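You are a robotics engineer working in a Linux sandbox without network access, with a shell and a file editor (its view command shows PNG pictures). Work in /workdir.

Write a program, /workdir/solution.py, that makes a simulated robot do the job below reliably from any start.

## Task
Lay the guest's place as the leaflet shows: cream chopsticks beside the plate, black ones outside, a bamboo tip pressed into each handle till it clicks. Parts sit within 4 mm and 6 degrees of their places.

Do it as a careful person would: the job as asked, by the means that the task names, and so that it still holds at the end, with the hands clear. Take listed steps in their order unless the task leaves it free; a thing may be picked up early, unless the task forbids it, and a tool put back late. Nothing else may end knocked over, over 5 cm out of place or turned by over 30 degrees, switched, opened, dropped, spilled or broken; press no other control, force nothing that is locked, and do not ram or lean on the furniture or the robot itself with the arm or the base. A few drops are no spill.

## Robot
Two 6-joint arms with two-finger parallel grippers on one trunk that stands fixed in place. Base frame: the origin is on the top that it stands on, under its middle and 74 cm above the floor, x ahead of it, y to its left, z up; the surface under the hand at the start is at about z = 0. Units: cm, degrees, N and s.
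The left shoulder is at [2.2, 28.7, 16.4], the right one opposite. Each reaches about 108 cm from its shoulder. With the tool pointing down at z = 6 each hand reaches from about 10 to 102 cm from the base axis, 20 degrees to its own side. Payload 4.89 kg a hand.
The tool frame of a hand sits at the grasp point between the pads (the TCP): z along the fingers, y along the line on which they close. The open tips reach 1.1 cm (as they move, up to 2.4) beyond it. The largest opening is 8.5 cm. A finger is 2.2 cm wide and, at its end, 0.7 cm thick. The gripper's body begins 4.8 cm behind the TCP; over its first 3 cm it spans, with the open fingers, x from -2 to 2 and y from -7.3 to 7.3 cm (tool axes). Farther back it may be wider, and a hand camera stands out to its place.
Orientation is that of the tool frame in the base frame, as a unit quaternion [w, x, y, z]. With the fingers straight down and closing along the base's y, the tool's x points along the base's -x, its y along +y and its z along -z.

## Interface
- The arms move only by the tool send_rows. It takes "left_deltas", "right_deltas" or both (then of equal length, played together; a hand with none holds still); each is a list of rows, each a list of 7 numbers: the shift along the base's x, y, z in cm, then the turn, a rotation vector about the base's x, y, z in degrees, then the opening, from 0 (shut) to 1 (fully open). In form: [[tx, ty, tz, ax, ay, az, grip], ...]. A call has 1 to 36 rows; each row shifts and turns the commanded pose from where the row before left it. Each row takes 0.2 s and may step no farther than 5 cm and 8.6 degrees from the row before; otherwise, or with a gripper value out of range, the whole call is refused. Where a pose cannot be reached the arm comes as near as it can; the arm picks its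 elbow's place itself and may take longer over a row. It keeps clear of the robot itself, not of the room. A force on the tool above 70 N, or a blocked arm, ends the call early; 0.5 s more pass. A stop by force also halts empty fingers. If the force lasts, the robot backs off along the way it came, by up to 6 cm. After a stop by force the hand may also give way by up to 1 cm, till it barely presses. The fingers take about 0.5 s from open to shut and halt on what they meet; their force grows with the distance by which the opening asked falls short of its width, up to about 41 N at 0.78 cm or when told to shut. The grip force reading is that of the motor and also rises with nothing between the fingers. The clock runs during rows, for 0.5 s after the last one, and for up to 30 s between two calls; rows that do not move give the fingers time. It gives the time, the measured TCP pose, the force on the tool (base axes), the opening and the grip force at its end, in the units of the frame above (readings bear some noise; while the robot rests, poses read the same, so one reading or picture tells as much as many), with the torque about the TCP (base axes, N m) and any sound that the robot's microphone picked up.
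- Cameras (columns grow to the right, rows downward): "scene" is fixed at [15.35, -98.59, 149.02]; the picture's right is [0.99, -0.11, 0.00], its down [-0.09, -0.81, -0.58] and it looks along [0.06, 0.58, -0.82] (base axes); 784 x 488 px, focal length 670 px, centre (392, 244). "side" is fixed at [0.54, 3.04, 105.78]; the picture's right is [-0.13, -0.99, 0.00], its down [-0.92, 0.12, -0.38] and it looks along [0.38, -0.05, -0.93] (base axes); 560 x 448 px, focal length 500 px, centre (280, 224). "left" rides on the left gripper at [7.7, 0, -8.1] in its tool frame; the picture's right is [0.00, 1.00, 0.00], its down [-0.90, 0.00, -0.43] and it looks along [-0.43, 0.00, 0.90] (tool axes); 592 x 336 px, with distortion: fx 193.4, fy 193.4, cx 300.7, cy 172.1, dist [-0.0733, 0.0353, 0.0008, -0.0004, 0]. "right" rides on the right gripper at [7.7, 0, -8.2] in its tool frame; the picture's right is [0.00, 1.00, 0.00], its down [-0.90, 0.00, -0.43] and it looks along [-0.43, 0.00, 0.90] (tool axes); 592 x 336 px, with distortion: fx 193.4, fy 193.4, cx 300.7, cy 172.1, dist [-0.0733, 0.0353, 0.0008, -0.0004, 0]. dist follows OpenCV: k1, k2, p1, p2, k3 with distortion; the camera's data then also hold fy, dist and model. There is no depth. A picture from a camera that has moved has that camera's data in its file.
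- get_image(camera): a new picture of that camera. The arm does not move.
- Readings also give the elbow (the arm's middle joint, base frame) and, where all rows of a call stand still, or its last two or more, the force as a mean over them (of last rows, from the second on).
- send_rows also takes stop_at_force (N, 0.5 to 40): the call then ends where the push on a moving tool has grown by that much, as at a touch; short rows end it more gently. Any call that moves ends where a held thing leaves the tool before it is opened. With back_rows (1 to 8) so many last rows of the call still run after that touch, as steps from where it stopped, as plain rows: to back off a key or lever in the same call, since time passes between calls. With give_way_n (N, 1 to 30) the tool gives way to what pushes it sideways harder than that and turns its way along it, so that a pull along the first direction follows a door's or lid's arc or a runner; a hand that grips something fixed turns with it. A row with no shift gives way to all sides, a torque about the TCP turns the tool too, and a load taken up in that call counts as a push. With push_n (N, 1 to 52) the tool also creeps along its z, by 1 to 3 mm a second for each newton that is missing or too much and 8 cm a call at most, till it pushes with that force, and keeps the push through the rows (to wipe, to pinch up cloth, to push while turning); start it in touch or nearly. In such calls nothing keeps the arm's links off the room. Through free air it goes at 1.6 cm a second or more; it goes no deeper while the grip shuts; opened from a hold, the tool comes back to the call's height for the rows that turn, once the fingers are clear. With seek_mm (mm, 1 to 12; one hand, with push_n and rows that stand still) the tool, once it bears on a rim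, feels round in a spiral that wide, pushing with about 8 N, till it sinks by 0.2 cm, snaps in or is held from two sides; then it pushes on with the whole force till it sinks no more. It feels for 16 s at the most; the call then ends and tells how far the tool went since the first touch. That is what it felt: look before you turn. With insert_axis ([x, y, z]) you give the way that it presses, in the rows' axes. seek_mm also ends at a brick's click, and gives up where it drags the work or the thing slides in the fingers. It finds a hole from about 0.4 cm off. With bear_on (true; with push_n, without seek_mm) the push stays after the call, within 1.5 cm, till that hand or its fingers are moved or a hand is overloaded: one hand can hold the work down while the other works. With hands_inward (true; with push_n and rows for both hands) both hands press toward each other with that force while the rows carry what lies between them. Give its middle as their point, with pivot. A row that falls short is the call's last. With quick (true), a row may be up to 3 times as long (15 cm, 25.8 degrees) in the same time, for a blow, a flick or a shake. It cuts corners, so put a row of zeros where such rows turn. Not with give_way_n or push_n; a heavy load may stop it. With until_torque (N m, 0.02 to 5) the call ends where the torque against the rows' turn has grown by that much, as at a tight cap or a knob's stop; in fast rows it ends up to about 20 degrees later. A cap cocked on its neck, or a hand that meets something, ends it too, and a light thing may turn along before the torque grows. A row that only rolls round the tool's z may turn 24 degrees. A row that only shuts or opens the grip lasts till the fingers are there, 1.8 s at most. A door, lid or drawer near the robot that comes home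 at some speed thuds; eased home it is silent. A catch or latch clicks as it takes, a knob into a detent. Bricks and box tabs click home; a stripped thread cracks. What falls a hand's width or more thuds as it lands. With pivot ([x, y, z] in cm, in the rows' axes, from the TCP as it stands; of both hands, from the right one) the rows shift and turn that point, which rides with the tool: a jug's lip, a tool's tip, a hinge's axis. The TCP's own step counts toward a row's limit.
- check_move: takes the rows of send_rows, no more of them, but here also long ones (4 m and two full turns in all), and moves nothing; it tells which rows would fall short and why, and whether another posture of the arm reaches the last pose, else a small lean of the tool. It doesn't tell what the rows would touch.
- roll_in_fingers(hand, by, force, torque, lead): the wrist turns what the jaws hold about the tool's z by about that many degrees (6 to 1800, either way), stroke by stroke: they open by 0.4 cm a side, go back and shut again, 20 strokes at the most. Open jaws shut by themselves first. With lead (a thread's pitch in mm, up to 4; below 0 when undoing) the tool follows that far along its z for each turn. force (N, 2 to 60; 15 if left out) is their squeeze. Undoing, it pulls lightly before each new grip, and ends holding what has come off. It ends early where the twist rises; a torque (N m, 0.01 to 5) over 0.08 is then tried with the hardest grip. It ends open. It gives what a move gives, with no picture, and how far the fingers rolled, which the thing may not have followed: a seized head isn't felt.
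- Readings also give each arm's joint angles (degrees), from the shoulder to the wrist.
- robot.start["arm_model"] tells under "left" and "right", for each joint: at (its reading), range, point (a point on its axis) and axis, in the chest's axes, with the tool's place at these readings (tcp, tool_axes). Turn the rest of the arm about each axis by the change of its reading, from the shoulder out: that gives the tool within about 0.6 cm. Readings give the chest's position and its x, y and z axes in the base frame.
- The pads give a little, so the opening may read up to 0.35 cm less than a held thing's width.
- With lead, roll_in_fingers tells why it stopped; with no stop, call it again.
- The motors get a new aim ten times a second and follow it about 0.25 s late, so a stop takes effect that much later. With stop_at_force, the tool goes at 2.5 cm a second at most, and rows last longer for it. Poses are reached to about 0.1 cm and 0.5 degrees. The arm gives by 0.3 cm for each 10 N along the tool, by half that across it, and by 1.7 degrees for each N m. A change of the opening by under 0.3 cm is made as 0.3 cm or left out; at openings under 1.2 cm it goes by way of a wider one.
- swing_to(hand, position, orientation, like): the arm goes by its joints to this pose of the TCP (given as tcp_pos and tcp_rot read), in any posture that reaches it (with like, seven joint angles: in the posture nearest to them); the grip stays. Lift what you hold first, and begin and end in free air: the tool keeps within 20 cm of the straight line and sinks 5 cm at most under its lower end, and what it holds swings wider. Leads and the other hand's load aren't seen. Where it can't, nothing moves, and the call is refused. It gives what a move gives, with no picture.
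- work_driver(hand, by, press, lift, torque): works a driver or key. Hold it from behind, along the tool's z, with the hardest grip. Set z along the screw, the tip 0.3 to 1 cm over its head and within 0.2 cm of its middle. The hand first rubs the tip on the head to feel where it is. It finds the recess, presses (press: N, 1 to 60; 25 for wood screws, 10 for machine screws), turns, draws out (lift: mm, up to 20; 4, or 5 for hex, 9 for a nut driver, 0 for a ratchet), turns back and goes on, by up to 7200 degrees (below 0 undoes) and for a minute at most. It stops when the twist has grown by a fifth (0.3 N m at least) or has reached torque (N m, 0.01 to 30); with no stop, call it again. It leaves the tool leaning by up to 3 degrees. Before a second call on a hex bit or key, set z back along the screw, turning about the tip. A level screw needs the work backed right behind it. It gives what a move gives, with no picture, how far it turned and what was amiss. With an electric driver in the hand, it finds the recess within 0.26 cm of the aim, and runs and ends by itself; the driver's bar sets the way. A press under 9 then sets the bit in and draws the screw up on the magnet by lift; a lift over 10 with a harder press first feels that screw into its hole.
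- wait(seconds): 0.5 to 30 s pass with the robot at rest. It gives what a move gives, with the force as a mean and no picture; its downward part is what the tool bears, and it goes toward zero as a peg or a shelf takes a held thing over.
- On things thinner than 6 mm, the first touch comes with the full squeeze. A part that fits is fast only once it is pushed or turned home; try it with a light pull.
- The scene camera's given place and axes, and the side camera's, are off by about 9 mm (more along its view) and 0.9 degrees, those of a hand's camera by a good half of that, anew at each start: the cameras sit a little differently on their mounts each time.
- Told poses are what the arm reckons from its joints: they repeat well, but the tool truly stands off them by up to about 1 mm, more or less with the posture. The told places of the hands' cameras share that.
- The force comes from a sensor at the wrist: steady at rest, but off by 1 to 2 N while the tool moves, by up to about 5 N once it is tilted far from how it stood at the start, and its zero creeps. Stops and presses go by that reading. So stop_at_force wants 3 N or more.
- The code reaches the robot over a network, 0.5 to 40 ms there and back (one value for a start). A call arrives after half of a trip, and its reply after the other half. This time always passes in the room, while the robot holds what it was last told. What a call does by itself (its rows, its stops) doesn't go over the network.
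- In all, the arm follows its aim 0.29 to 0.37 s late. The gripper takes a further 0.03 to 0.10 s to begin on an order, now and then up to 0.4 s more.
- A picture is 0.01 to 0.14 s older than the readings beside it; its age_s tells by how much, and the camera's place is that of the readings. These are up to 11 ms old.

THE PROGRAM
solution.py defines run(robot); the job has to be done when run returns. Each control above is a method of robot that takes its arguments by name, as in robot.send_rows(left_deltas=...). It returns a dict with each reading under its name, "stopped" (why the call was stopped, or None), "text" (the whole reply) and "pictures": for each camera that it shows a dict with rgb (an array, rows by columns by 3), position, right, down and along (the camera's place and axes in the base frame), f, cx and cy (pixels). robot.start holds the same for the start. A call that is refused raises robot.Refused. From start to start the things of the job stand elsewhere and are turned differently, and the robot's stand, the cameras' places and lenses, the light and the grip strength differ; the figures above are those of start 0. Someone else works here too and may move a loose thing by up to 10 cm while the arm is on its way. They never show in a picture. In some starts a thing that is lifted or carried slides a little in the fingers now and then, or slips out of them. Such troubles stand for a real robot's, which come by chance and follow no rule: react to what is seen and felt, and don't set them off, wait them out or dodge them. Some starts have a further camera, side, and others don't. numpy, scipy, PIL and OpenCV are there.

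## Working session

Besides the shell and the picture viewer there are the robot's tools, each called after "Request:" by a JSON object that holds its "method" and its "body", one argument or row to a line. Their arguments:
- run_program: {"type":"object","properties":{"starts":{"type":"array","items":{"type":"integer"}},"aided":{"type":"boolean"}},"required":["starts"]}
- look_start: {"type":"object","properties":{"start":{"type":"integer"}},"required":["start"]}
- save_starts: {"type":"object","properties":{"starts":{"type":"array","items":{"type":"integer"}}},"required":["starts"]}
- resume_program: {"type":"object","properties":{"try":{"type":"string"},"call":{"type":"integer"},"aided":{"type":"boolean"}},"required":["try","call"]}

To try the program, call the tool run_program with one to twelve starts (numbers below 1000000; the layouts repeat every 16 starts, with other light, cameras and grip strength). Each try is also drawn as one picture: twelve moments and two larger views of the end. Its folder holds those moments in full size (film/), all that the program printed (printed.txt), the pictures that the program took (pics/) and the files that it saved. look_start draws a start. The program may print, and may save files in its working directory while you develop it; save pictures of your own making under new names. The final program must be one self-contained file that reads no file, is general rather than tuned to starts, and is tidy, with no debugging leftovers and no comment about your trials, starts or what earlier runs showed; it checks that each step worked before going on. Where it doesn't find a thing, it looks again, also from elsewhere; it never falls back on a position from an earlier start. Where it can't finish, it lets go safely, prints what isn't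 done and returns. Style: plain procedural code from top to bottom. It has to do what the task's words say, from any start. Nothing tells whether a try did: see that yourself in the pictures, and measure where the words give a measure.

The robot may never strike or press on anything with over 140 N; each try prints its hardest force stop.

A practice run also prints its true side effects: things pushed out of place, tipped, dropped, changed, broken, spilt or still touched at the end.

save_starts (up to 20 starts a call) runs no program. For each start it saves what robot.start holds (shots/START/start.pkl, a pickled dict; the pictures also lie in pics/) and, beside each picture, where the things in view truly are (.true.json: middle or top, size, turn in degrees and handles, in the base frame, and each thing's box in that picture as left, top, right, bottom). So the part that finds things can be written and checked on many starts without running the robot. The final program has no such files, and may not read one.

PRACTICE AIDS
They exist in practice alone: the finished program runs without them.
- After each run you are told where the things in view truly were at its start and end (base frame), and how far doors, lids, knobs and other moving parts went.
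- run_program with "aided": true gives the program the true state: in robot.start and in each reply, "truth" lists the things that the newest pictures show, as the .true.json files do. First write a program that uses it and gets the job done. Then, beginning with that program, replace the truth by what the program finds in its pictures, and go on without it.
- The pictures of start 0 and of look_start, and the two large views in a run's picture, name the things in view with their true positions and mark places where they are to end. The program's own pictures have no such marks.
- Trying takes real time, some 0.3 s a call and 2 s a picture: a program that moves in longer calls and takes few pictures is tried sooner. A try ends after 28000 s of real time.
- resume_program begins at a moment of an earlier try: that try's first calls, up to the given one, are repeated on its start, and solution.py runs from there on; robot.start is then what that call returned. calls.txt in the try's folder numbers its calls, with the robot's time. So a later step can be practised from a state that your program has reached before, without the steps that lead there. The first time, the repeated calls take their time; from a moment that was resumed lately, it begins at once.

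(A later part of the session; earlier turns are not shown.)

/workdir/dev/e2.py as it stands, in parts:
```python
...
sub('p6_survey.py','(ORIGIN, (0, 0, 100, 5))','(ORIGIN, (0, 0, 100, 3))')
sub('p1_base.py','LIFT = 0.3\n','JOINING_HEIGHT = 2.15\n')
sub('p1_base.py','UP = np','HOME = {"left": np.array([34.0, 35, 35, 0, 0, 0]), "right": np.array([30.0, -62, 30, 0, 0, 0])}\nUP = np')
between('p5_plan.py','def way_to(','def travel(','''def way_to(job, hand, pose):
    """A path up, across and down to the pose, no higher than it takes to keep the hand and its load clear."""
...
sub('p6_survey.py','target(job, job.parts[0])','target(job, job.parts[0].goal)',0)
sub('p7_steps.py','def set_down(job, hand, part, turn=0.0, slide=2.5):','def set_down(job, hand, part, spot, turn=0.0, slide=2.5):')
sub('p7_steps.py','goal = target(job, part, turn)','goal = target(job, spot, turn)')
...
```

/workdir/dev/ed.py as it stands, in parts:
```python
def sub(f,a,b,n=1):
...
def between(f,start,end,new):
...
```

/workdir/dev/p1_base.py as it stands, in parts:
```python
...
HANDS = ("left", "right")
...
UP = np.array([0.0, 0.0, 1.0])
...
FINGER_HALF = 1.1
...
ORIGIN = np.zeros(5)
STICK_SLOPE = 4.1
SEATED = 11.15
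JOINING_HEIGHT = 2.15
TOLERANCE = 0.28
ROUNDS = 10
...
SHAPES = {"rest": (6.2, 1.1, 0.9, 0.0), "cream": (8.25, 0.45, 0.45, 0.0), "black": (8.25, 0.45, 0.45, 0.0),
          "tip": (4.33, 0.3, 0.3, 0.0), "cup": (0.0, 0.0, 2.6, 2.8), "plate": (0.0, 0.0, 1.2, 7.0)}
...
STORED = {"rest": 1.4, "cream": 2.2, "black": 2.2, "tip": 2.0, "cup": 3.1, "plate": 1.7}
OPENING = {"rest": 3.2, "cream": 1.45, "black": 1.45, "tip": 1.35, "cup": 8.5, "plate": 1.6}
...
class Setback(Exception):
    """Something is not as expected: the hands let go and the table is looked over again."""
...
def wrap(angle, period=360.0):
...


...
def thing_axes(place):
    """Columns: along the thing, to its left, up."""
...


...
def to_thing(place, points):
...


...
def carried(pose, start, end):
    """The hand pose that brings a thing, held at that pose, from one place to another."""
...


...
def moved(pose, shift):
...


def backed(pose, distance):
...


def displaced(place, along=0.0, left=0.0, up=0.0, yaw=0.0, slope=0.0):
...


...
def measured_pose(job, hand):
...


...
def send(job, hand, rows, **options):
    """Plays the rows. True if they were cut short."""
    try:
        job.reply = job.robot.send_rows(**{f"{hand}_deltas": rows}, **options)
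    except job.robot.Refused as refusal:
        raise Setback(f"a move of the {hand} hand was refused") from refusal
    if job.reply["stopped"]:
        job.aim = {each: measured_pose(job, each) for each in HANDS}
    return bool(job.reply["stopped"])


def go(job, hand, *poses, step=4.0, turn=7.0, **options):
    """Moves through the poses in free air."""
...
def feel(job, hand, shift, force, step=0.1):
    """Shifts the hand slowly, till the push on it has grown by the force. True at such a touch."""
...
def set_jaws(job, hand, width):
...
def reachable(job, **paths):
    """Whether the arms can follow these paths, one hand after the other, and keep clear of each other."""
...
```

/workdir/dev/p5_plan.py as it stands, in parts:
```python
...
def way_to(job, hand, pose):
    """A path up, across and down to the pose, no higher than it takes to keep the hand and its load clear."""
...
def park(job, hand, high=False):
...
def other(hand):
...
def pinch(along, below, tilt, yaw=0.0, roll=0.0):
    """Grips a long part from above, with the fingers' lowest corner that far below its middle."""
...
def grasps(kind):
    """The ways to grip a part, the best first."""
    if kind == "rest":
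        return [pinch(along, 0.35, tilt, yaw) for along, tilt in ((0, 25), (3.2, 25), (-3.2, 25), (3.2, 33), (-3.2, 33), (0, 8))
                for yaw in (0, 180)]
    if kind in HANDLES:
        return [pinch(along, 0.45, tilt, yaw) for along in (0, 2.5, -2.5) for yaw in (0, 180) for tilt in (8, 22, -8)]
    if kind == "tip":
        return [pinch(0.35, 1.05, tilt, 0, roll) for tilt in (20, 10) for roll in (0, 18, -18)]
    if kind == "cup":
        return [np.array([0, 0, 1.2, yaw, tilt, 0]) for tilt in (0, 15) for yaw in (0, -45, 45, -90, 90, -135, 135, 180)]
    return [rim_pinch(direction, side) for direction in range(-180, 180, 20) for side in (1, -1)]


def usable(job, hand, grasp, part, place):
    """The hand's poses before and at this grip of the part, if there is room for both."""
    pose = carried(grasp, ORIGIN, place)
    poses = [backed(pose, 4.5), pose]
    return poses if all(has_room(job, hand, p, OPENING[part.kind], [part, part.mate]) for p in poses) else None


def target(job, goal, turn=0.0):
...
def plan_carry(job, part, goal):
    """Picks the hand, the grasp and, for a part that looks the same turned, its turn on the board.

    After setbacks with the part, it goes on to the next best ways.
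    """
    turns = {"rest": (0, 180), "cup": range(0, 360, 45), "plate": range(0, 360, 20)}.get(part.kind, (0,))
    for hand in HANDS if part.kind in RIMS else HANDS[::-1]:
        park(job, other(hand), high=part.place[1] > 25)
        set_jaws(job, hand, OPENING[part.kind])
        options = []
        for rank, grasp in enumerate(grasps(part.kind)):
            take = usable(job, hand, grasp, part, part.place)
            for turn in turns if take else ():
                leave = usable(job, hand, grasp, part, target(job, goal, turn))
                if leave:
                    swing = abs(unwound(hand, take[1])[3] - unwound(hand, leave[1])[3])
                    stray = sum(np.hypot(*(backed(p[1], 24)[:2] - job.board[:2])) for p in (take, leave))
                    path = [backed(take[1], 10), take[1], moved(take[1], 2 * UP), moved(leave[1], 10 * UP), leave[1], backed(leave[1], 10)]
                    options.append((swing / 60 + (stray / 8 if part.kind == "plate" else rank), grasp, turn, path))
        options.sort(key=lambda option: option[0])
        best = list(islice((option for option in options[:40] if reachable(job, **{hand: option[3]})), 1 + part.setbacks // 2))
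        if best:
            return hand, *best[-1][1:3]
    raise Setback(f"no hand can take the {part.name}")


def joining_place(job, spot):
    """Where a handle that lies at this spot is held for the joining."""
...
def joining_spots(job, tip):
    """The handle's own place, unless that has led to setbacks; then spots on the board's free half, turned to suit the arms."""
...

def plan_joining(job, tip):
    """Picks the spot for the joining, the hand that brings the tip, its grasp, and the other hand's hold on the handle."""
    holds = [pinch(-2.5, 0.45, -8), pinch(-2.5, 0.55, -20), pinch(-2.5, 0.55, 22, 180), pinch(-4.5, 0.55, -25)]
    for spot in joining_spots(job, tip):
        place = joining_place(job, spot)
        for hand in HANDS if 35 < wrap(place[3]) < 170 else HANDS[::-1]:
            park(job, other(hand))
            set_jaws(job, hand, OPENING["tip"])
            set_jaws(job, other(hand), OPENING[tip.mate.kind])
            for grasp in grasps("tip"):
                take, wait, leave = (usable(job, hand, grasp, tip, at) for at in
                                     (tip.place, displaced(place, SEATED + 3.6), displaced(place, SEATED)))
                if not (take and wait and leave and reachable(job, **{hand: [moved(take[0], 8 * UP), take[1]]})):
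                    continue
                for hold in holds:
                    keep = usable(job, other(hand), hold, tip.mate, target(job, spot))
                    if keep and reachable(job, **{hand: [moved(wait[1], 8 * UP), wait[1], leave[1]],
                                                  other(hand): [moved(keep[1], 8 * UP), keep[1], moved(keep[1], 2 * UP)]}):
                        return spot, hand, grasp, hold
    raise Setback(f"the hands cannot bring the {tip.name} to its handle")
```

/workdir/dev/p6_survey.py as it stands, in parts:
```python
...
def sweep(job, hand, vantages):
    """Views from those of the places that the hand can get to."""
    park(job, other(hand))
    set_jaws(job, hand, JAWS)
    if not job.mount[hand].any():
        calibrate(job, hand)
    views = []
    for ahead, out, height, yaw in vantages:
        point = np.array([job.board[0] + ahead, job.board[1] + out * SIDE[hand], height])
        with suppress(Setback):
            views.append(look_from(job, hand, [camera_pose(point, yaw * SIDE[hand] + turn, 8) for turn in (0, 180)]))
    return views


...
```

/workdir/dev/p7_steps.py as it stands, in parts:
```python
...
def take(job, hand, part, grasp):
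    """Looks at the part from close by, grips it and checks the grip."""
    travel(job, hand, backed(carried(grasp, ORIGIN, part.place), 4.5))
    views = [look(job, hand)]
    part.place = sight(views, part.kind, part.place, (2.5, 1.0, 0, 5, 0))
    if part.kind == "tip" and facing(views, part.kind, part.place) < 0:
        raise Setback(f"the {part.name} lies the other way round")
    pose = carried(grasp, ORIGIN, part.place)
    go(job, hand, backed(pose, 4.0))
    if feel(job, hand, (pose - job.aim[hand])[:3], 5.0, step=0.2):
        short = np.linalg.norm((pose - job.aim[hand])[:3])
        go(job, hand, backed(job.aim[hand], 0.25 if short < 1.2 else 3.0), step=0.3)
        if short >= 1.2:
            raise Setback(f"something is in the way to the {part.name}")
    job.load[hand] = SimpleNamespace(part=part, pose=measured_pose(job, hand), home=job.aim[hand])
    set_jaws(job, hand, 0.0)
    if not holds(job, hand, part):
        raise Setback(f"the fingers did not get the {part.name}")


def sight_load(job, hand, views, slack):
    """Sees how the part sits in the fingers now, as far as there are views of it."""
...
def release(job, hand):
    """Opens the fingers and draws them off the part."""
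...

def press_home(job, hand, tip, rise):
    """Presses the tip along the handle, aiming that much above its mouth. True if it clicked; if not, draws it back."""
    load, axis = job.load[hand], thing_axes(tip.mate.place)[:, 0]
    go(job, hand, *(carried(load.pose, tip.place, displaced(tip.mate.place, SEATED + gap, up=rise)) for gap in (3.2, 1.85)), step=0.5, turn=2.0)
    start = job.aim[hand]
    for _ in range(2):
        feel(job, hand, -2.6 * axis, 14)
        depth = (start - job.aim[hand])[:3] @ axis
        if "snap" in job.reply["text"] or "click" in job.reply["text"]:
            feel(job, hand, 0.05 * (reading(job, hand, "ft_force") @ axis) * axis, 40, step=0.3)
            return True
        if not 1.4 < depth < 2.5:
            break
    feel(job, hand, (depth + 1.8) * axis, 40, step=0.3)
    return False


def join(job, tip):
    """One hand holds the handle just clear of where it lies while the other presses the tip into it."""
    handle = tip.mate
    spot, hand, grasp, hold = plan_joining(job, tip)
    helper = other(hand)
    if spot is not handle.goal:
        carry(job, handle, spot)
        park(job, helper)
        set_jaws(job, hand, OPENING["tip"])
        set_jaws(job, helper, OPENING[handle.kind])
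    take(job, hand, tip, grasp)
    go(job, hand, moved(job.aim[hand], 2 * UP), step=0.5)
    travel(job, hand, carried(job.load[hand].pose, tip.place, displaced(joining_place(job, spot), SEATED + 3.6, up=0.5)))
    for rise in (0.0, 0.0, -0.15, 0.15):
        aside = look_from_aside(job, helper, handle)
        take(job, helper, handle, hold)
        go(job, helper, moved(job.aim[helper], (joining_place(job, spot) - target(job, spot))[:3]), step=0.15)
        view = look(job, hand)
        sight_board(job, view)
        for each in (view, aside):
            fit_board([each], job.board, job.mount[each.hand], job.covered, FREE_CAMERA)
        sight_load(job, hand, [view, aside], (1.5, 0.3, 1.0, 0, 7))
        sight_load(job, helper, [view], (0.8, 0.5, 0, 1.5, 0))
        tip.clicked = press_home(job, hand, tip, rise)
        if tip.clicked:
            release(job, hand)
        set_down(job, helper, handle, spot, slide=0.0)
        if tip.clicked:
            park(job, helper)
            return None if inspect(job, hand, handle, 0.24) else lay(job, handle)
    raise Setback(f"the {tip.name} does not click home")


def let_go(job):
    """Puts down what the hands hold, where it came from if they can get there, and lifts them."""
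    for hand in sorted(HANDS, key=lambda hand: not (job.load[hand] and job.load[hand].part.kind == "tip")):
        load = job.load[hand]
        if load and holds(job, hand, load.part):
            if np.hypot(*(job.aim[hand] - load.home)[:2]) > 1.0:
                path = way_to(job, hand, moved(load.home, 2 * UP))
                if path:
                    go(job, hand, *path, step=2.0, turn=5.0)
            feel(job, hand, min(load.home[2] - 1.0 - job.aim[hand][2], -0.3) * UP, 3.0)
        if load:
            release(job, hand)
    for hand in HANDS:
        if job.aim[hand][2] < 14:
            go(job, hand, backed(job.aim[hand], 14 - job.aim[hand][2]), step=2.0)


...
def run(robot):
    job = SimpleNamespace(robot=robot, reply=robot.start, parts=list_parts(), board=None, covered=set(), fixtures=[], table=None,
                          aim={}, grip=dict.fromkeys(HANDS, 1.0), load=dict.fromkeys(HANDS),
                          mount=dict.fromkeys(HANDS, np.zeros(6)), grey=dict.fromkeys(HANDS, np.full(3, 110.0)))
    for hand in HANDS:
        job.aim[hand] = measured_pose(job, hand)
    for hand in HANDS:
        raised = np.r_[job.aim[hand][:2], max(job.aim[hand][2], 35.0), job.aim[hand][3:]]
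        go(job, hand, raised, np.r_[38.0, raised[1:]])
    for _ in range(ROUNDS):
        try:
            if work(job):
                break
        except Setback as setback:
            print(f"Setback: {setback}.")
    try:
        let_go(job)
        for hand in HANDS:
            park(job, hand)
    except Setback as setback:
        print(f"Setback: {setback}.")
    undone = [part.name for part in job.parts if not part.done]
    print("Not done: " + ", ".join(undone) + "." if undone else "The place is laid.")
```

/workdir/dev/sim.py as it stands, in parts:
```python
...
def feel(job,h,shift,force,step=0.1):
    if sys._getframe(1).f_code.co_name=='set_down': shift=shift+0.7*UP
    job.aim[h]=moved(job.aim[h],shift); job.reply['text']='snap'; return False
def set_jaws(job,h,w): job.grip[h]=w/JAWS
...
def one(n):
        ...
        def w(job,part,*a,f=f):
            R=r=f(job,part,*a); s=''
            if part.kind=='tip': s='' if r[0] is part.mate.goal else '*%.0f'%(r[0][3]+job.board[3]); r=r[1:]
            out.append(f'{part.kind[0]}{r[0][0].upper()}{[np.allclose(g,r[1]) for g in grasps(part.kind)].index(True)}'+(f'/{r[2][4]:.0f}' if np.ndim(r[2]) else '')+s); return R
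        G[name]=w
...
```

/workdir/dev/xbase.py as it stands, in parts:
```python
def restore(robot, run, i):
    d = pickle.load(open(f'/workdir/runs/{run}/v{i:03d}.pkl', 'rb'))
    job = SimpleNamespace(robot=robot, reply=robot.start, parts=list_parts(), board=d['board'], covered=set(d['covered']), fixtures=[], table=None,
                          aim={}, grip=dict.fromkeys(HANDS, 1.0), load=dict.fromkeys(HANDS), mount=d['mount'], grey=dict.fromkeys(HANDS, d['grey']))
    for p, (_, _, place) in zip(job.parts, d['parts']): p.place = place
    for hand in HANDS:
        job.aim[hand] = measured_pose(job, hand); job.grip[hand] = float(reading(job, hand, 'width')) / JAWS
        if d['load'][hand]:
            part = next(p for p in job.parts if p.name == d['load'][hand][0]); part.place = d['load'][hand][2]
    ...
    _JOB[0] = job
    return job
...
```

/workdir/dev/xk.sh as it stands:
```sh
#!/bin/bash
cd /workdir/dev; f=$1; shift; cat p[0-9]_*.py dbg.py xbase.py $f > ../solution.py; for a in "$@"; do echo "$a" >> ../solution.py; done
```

```bash
cd /workdir/dev; cat ed.py; python3 - <<'E'
from ed import *
# sounds
sub('p1_base.py','''    if job.reply["stopped"]:
        job.aim''','''    job.heard_click |= "snap" in job.reply["text"] or "click" in job.reply["text"]
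    if job.reply["stopped"]:
        job.aim''')
sub('p1_base.py','''SEATED = 11.15
''','''SEATED = 11.15
ENTERED = SEATED + 1.0
''')
# grasps
sub('p5_plan.py','''        return [pinch(along, 0.35, tilt, yaw) for along, tilt in ((0, 25), (3.2, 25), (-3.2, 25), (3.2, 33), (-3.2, 33), (0, 8))
                for yaw in (0, 180)]
''','''        at_humps = [(along, tilt, roll) for tilt, roll in ((25, 0), (33, 0), (45, 0), (30, 7), (30, -7)) for along in (3.2, -3.2)]
        return [pinch(along, 0.35, tilt, yaw, roll) for along, tilt, roll in ((0, 25, 0), *at_humps, (0, 8, 0)) for yaw in (0, 180)]
''')
sub('p5_plan.py','''    if kind == "tip":
        return [pinch(0.35, 1.05, tilt, 0, roll) for tilt in (20, 10) for roll in (0, 18, -18)]
''','')
sub('p5_plan.py','''def usable(job''','''def tip_grasps(tip):
    """The ways to grip a tip: slanted on its tray, nearly upright if it may lie flat, and elsewhere along it after a setback."""
    along = (0.35, 0.35, 1.9, -0.6)[tip.setbacks % 4]
    slanted = [pinch(along, 1.05, tilt, 0, roll) for tilt in (20, 10) for roll in (0, 18, -18)]
    upright = [pinch(along, 0.7, 6, 0, roll) for roll in (0, 10, -10)]
    return slanted + upright if tip.place[2] == STORED["tip"] and not tip.setbacks else upright + slanted


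def usable(job''')
sub('p5_plan.py','options[:40]','options[:50]')
between('p5_plan.py','def plan_joining','''    raise Setback(f"the hands cannot bring''','''def plan_joining(job, tip):
    """Picks the spot for the joining, the hand that brings the tip, its grasp, its pose for the push on the tip's point,
    and the other hand's hold on the handle."""
    holds = [pinch(-2.5, 0.45, -8), pinch(-2.5, 0.55, -20), pinch(-2.5, 0.55, 22, 180), pinch(-4.5, 0.55, -25)]
    for spot in joining_spots(job, tip):
        place = joining_place(job, spot)
        for hand in HANDS if 35 < wrap(place[3]) < 170 else HANDS[::-1]:
            park(job, other(hand))
            set_jaws(job, hand, OPENING["tip"])
            set_jaws(job, other(hand), OPENING[tip.mate.kind])
            for grasp in tip_grasps(tip):
                push = pinch(SHAPES["tip"][0] + FINGER_HALF + 0.6, 1.1, 0, 0, grasp[5])
                take, wait, leave = (usable(job, hand, grasp, tip, at) for at in
                                     (tip.place, displaced(place, SEATED + 3.6), displaced(place, SEATED)))
                behind = usable(job, hand, push, tip, displaced(place, ENTERED))
                if not (take and wait and leave and behind and reachable(job, **{hand: [moved(take[0], 8 * UP), take[1]]})):
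                    continue
                for hold in holds:
                    keep = usable(job, other(hand), hold, tip.mate, target(job, spot))
                    if keep and reachable(job, **{hand: [moved(wait[1], 8 * UP), wait[1], *behind, leave[1]],
                                                  other(hand): [moved(keep[1], 8 * UP), keep[1], moved(keep[1], 2 * UP)]}):
                        return spot, hand, grasp, push, hold
''')
sub('p7_steps.py','0.25 if short < 1.2 else 3.0','0.12 if short < 1.2 else 3.0')
sub('p7_steps.py','''    job.load[hand] = SimpleNamespace(part=part, pose=measured_pose(job, hand), home=job.aim[hand])
''','''    if part.kind == "plate":  # it sags in the fingers and comes down a little nearer to them
        part.place = displaced(part.place, *0.23 * grasp[:2] / np.hypot(*grasp[:2]))
    job.load[hand] = SimpleNamespace(part=part, pose=measured_pose(job, hand), home=part.place)
''')
between('p7_steps.py','def press_home','def join','''def enter(job, hand, tip, rise):
    """Slides the tip's peg into the handle, as far as it goes lightly, aiming that much above the mouth.
    True if it went in; if not, draws it back."""
    load, handle = job.load[hand], tip.mate
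    axis = thing_axes(handle.place)[:, 0]
    go(job, hand, *(carried(load.pose, tip.place, displaced(handle.place, SEATED + gap, up=rise)) for gap in (3.2, 1.85)), step=0.5, turn=2.0)
    touched = feel(job, hand, -2.0 * axis, 8)
    for each in HANDS:
        sight_load(job, each, [], None)
    distance = to_thing(handle.place, tip.place[:3])[0]
    if job.heard_click or touched and distance < ENTERED:
        return True
    feel(job, hand, (SEATED + 3.6 - distance) * axis, 40, step=0.3)
    return False


def press_home(job, hand, tip, push):
    """Lets go of the tip and pushes on its point with the shut fingers, as a grip would slide before the click."""
    axis = thing_axes(tip.mate.place)[:, 0]
    tip.place, job.load[hand] = displaced(tip.mate.place, to_thing(tip.mate.place, tip.place[:3])[0]), None
    set_jaws(job, hand, OPENING["tip"])
    go(job, hand, carried(push, ORIGIN, tip.place), step=0.7, turn=3.0)
    set_jaws(job, hand, 0.0)
    for force in (16, 21):
        feel(job, hand, -3.0 * axis, force)
        if job.heard_click:
            break
    tip.clicked = job.heard_click
    feel(job, hand, 1.2 * axis, 40, step=0.3)
    go(job, hand, backed(job.aim[hand], 4.5), step=1.0)
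    if not tip.clicked:
        raise Setback(f"the {tip.name} does not click home")


''')
sub('p7_steps.py','spot, hand, grasp, hold = plan_joining','spot, hand, grasp, push, hold = plan_joining')
sub('p7_steps.py','(0.0, 0.0, -0.15, 0.15)','(0.0, 0.0, 0.2, -0.2)')
sub('p7_steps.py','(1.5, 0.3, 1.0, 0, 7)','(2.0, 0.3, 1.6, 0, 10)')
sub('p7_steps.py','''        tip.clicked = press_home(job, hand, tip, rise)
        if tip.clicked:
            release(job, hand)
''','''        job.heard_click = False
        if enter(job, hand, tip, rise):
            press_home(job, hand, tip, push)
''')
sub('p7_steps.py','''    raise Setback(f"the {tip.name} does not click home")


def let_go''','''    raise Setback(f"the {tip.name} does not go into its handle")


def let_go''')
sub('p7_steps.py','''            if np.hypot(*(job.aim[hand] - load.home)[:2]) > 1.0:
                path = way_to(job, hand, moved(load.home, 2 * UP))
''','''            home = carried(load.pose, load.part.place, load.home)
            if np.hypot(*(job.aim[hand] - home)[:2]) > 1.0:
                path = way_to(job, hand, moved(home, 2 * UP))
''')
sub('p7_steps.py','min(load.home[2] - 1.0','min(home[2] - 1.0')
sub('p7_steps.py','''        go(job, hand, raised, np.r_[38.0, raised[1:]])
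''','''        with suppress(Setback):
            go(job, hand, raised, np.r_[38.0, raised[1:]])
''')
sub('p7_steps.py','aim={}, grip','heard_click=False, aim={}, grip')
sub('xbase.py','aim={}, grip','heard_click=False, aim={}, grip')
sub('sim.py',"job.aim[h]=moved(job.aim[h],shift); job.reply['text']='snap'; return False","job.aim[h]=moved(job.aim[h],shift*(0.6 if sys._getframe(1).f_code.co_name in('enter','press_home') and force<30 else 1)); job.heard_click=True; return False")
sub('sim.py',"{[np.allclose(g,r[1]) for g in grasps(part.kind)].index(True)}'+(f'/{r[2][4]:.0f}'","{[np.allclose(g,r[1]) for g in (GR if part.kind=='tip' else grasps(part.kind))].index(True)}'+(f'/{r[-1][4]:.0f}'")
sub('sim.py',"R=r=f(job,part,*a); s=''","GR=tip_grasps(part) if part.kind=='tip' else 0; R=r=f(job,part,*a); s=''")
E
grep -n "def plan_joining" -A3 p5_plan.py | head; time python3 sim.py
```

```text
def sub(f,a,b,n=1):
    s=open(f).read(); assert s.count(a)>=1,(f,a); open(f,'w').write(s.replace(a,b) if n==0 else s.replace(a,b,n))
def between(f,start,end,new):
    s=open(f).read(); a=s.index(start); b=s.index(end,a) if end else len(s); open(f,'w').write(s[:a]+new+s[b:])
187:def plan_joining(job, tip):
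188-    """Picks the spot for the joining, the hand that brings the tip, its grasp, its pose for the push on the tip's point,
189-    and the other hand's hold on the handle."""
190-    holds = [pinch(-2.5, 0.45, -8), pinch(-2.5, 0.55, -20), pinch(-2.5, 0.55, 22, 180), pinch(-4.5, 0.55, -25)]
0 h4: rR0 cR0 cR0 bR0 bR0 tR0/-8 tR0/-8 tR0/-8 tR0/-8 cL0 pL16 []
1 h77: rR0 cR0 cR0 bR0 bR0 tL0/-8 tL0/-8 tL2/-8 tL2/-8 cL0 pL17 []
2 h0: rR0 cR0 cR0 bR0 bR0 tR0/-8 tR0/-8 tR0/-8 tR0/-8 cL0 pL18 []
3 h-1: rR0 cR0 cR0 bR0 bR0 tR0/-8 tR0/-8 tR0/-8 tR0/-8 cL0 pL16 []
4 h-2: rR0 cR0 cR0 bR0 bR0 tR0/-8 tR0/-8 tR0/-8 tR0/-8 cL0 pL18 []
5 h-1: rR0 cR0 cR0 bR0 bR0 tR0/-8 tR0/-8 tR0/-8 tR0/-8 cL0 pL18 []
6 h-4: rR0 cR0 cR0 bR0 bR0 tR0/-8 tR0/-8 tR0/-8 tR0/-8 cL0 pL18 []
7 h-101: rR0 cR0 cR0 bR0 bR0 tR0/-8 tR0/-8 tR0/-8 tR2/-8 cL0 pL16 []
8 h2: rR0 cR0 cR0 bR0 bR0 tR0/-8 tR0/-8 tR0/-8 tR0/-8 cL0 pL16 []
9 h0: rR0 cR0 cR0 bR0 bR0 tR0/-8 tR0/-8 tR0/-8 tR0/-8 cL10 pL16 []
10 h-5: rR0 cR0 cR0 bR0 bR0 tR0/-8 tR0/-8 tR0/-8 tR0/-8 cL0 pL18 []
11 h1: rR0 cR0 cR0 bR0 bR0 tR0/-8 tR0/-8 tR0/-8 tR0/-8 cL0 pL16 []
12 h0: rR0 cR0 cR0 bR0 bR0 tR0/-8 tR0/-8 tR0/-8 tR0/-8 cL8 pL18 []
13 h0: rR0 cR0 cR0 bR0 bR0 tR0/-8 tR0/-8 tR0/-8 tR0/-8 cL0 pL19 []
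14 h176: rR0 cR0 cR0 bR0 bR0 tR2/-8 tR1/-8 tR1/-8 tR3/-8 cL0 pL17 []
15 h2: rR0 cR0 cR0 bR0 bR0 tR0/-8 tR0/-8 tR0/-8 tR0/-8 cL0 pL18 []
real	1m35.081s
user	2m50.306s
sys	0m0.198s
```

```bash
cd /workdir/dev; cat mk.sh; wc -l p*.py dbg.py; ./mk.sh dbg; wc -l ../solution.py; ls ../runs | tail -5
```

```text
#!/bin/bash
cd /workdir/dev
case $1 in
 dbg) cat p[0-9]_*.py dbg.py > ../solution.py;;
 survey) cat p[0-9]_*.py dbg.py > ../solution.py; echo "STOP_AFTER_SURVEY = True" >> ../solution.py;;
 final) cat p[0-9]_*.py > ../solution.py;;
esac
python3 -m pyflakes ../solution.py 2>/dev/null; python3 -c "import ast;ast.parse(open('/workdir/solution.py').read())"; wc -l ../solution.py
  291 p1_base.py
   94 p2_board.py
  128 p3_things.py
  134 p4_search.py
  209 p5_plan.py
  145 p6_survey.py
  247 p7_steps.py
   21 probe1.py
  124 dbg.py
 1393 total
1372 ../solution.py
1372 ../solution.py
026_start3
026_start5
026_start6
026_start9
027_start5
```

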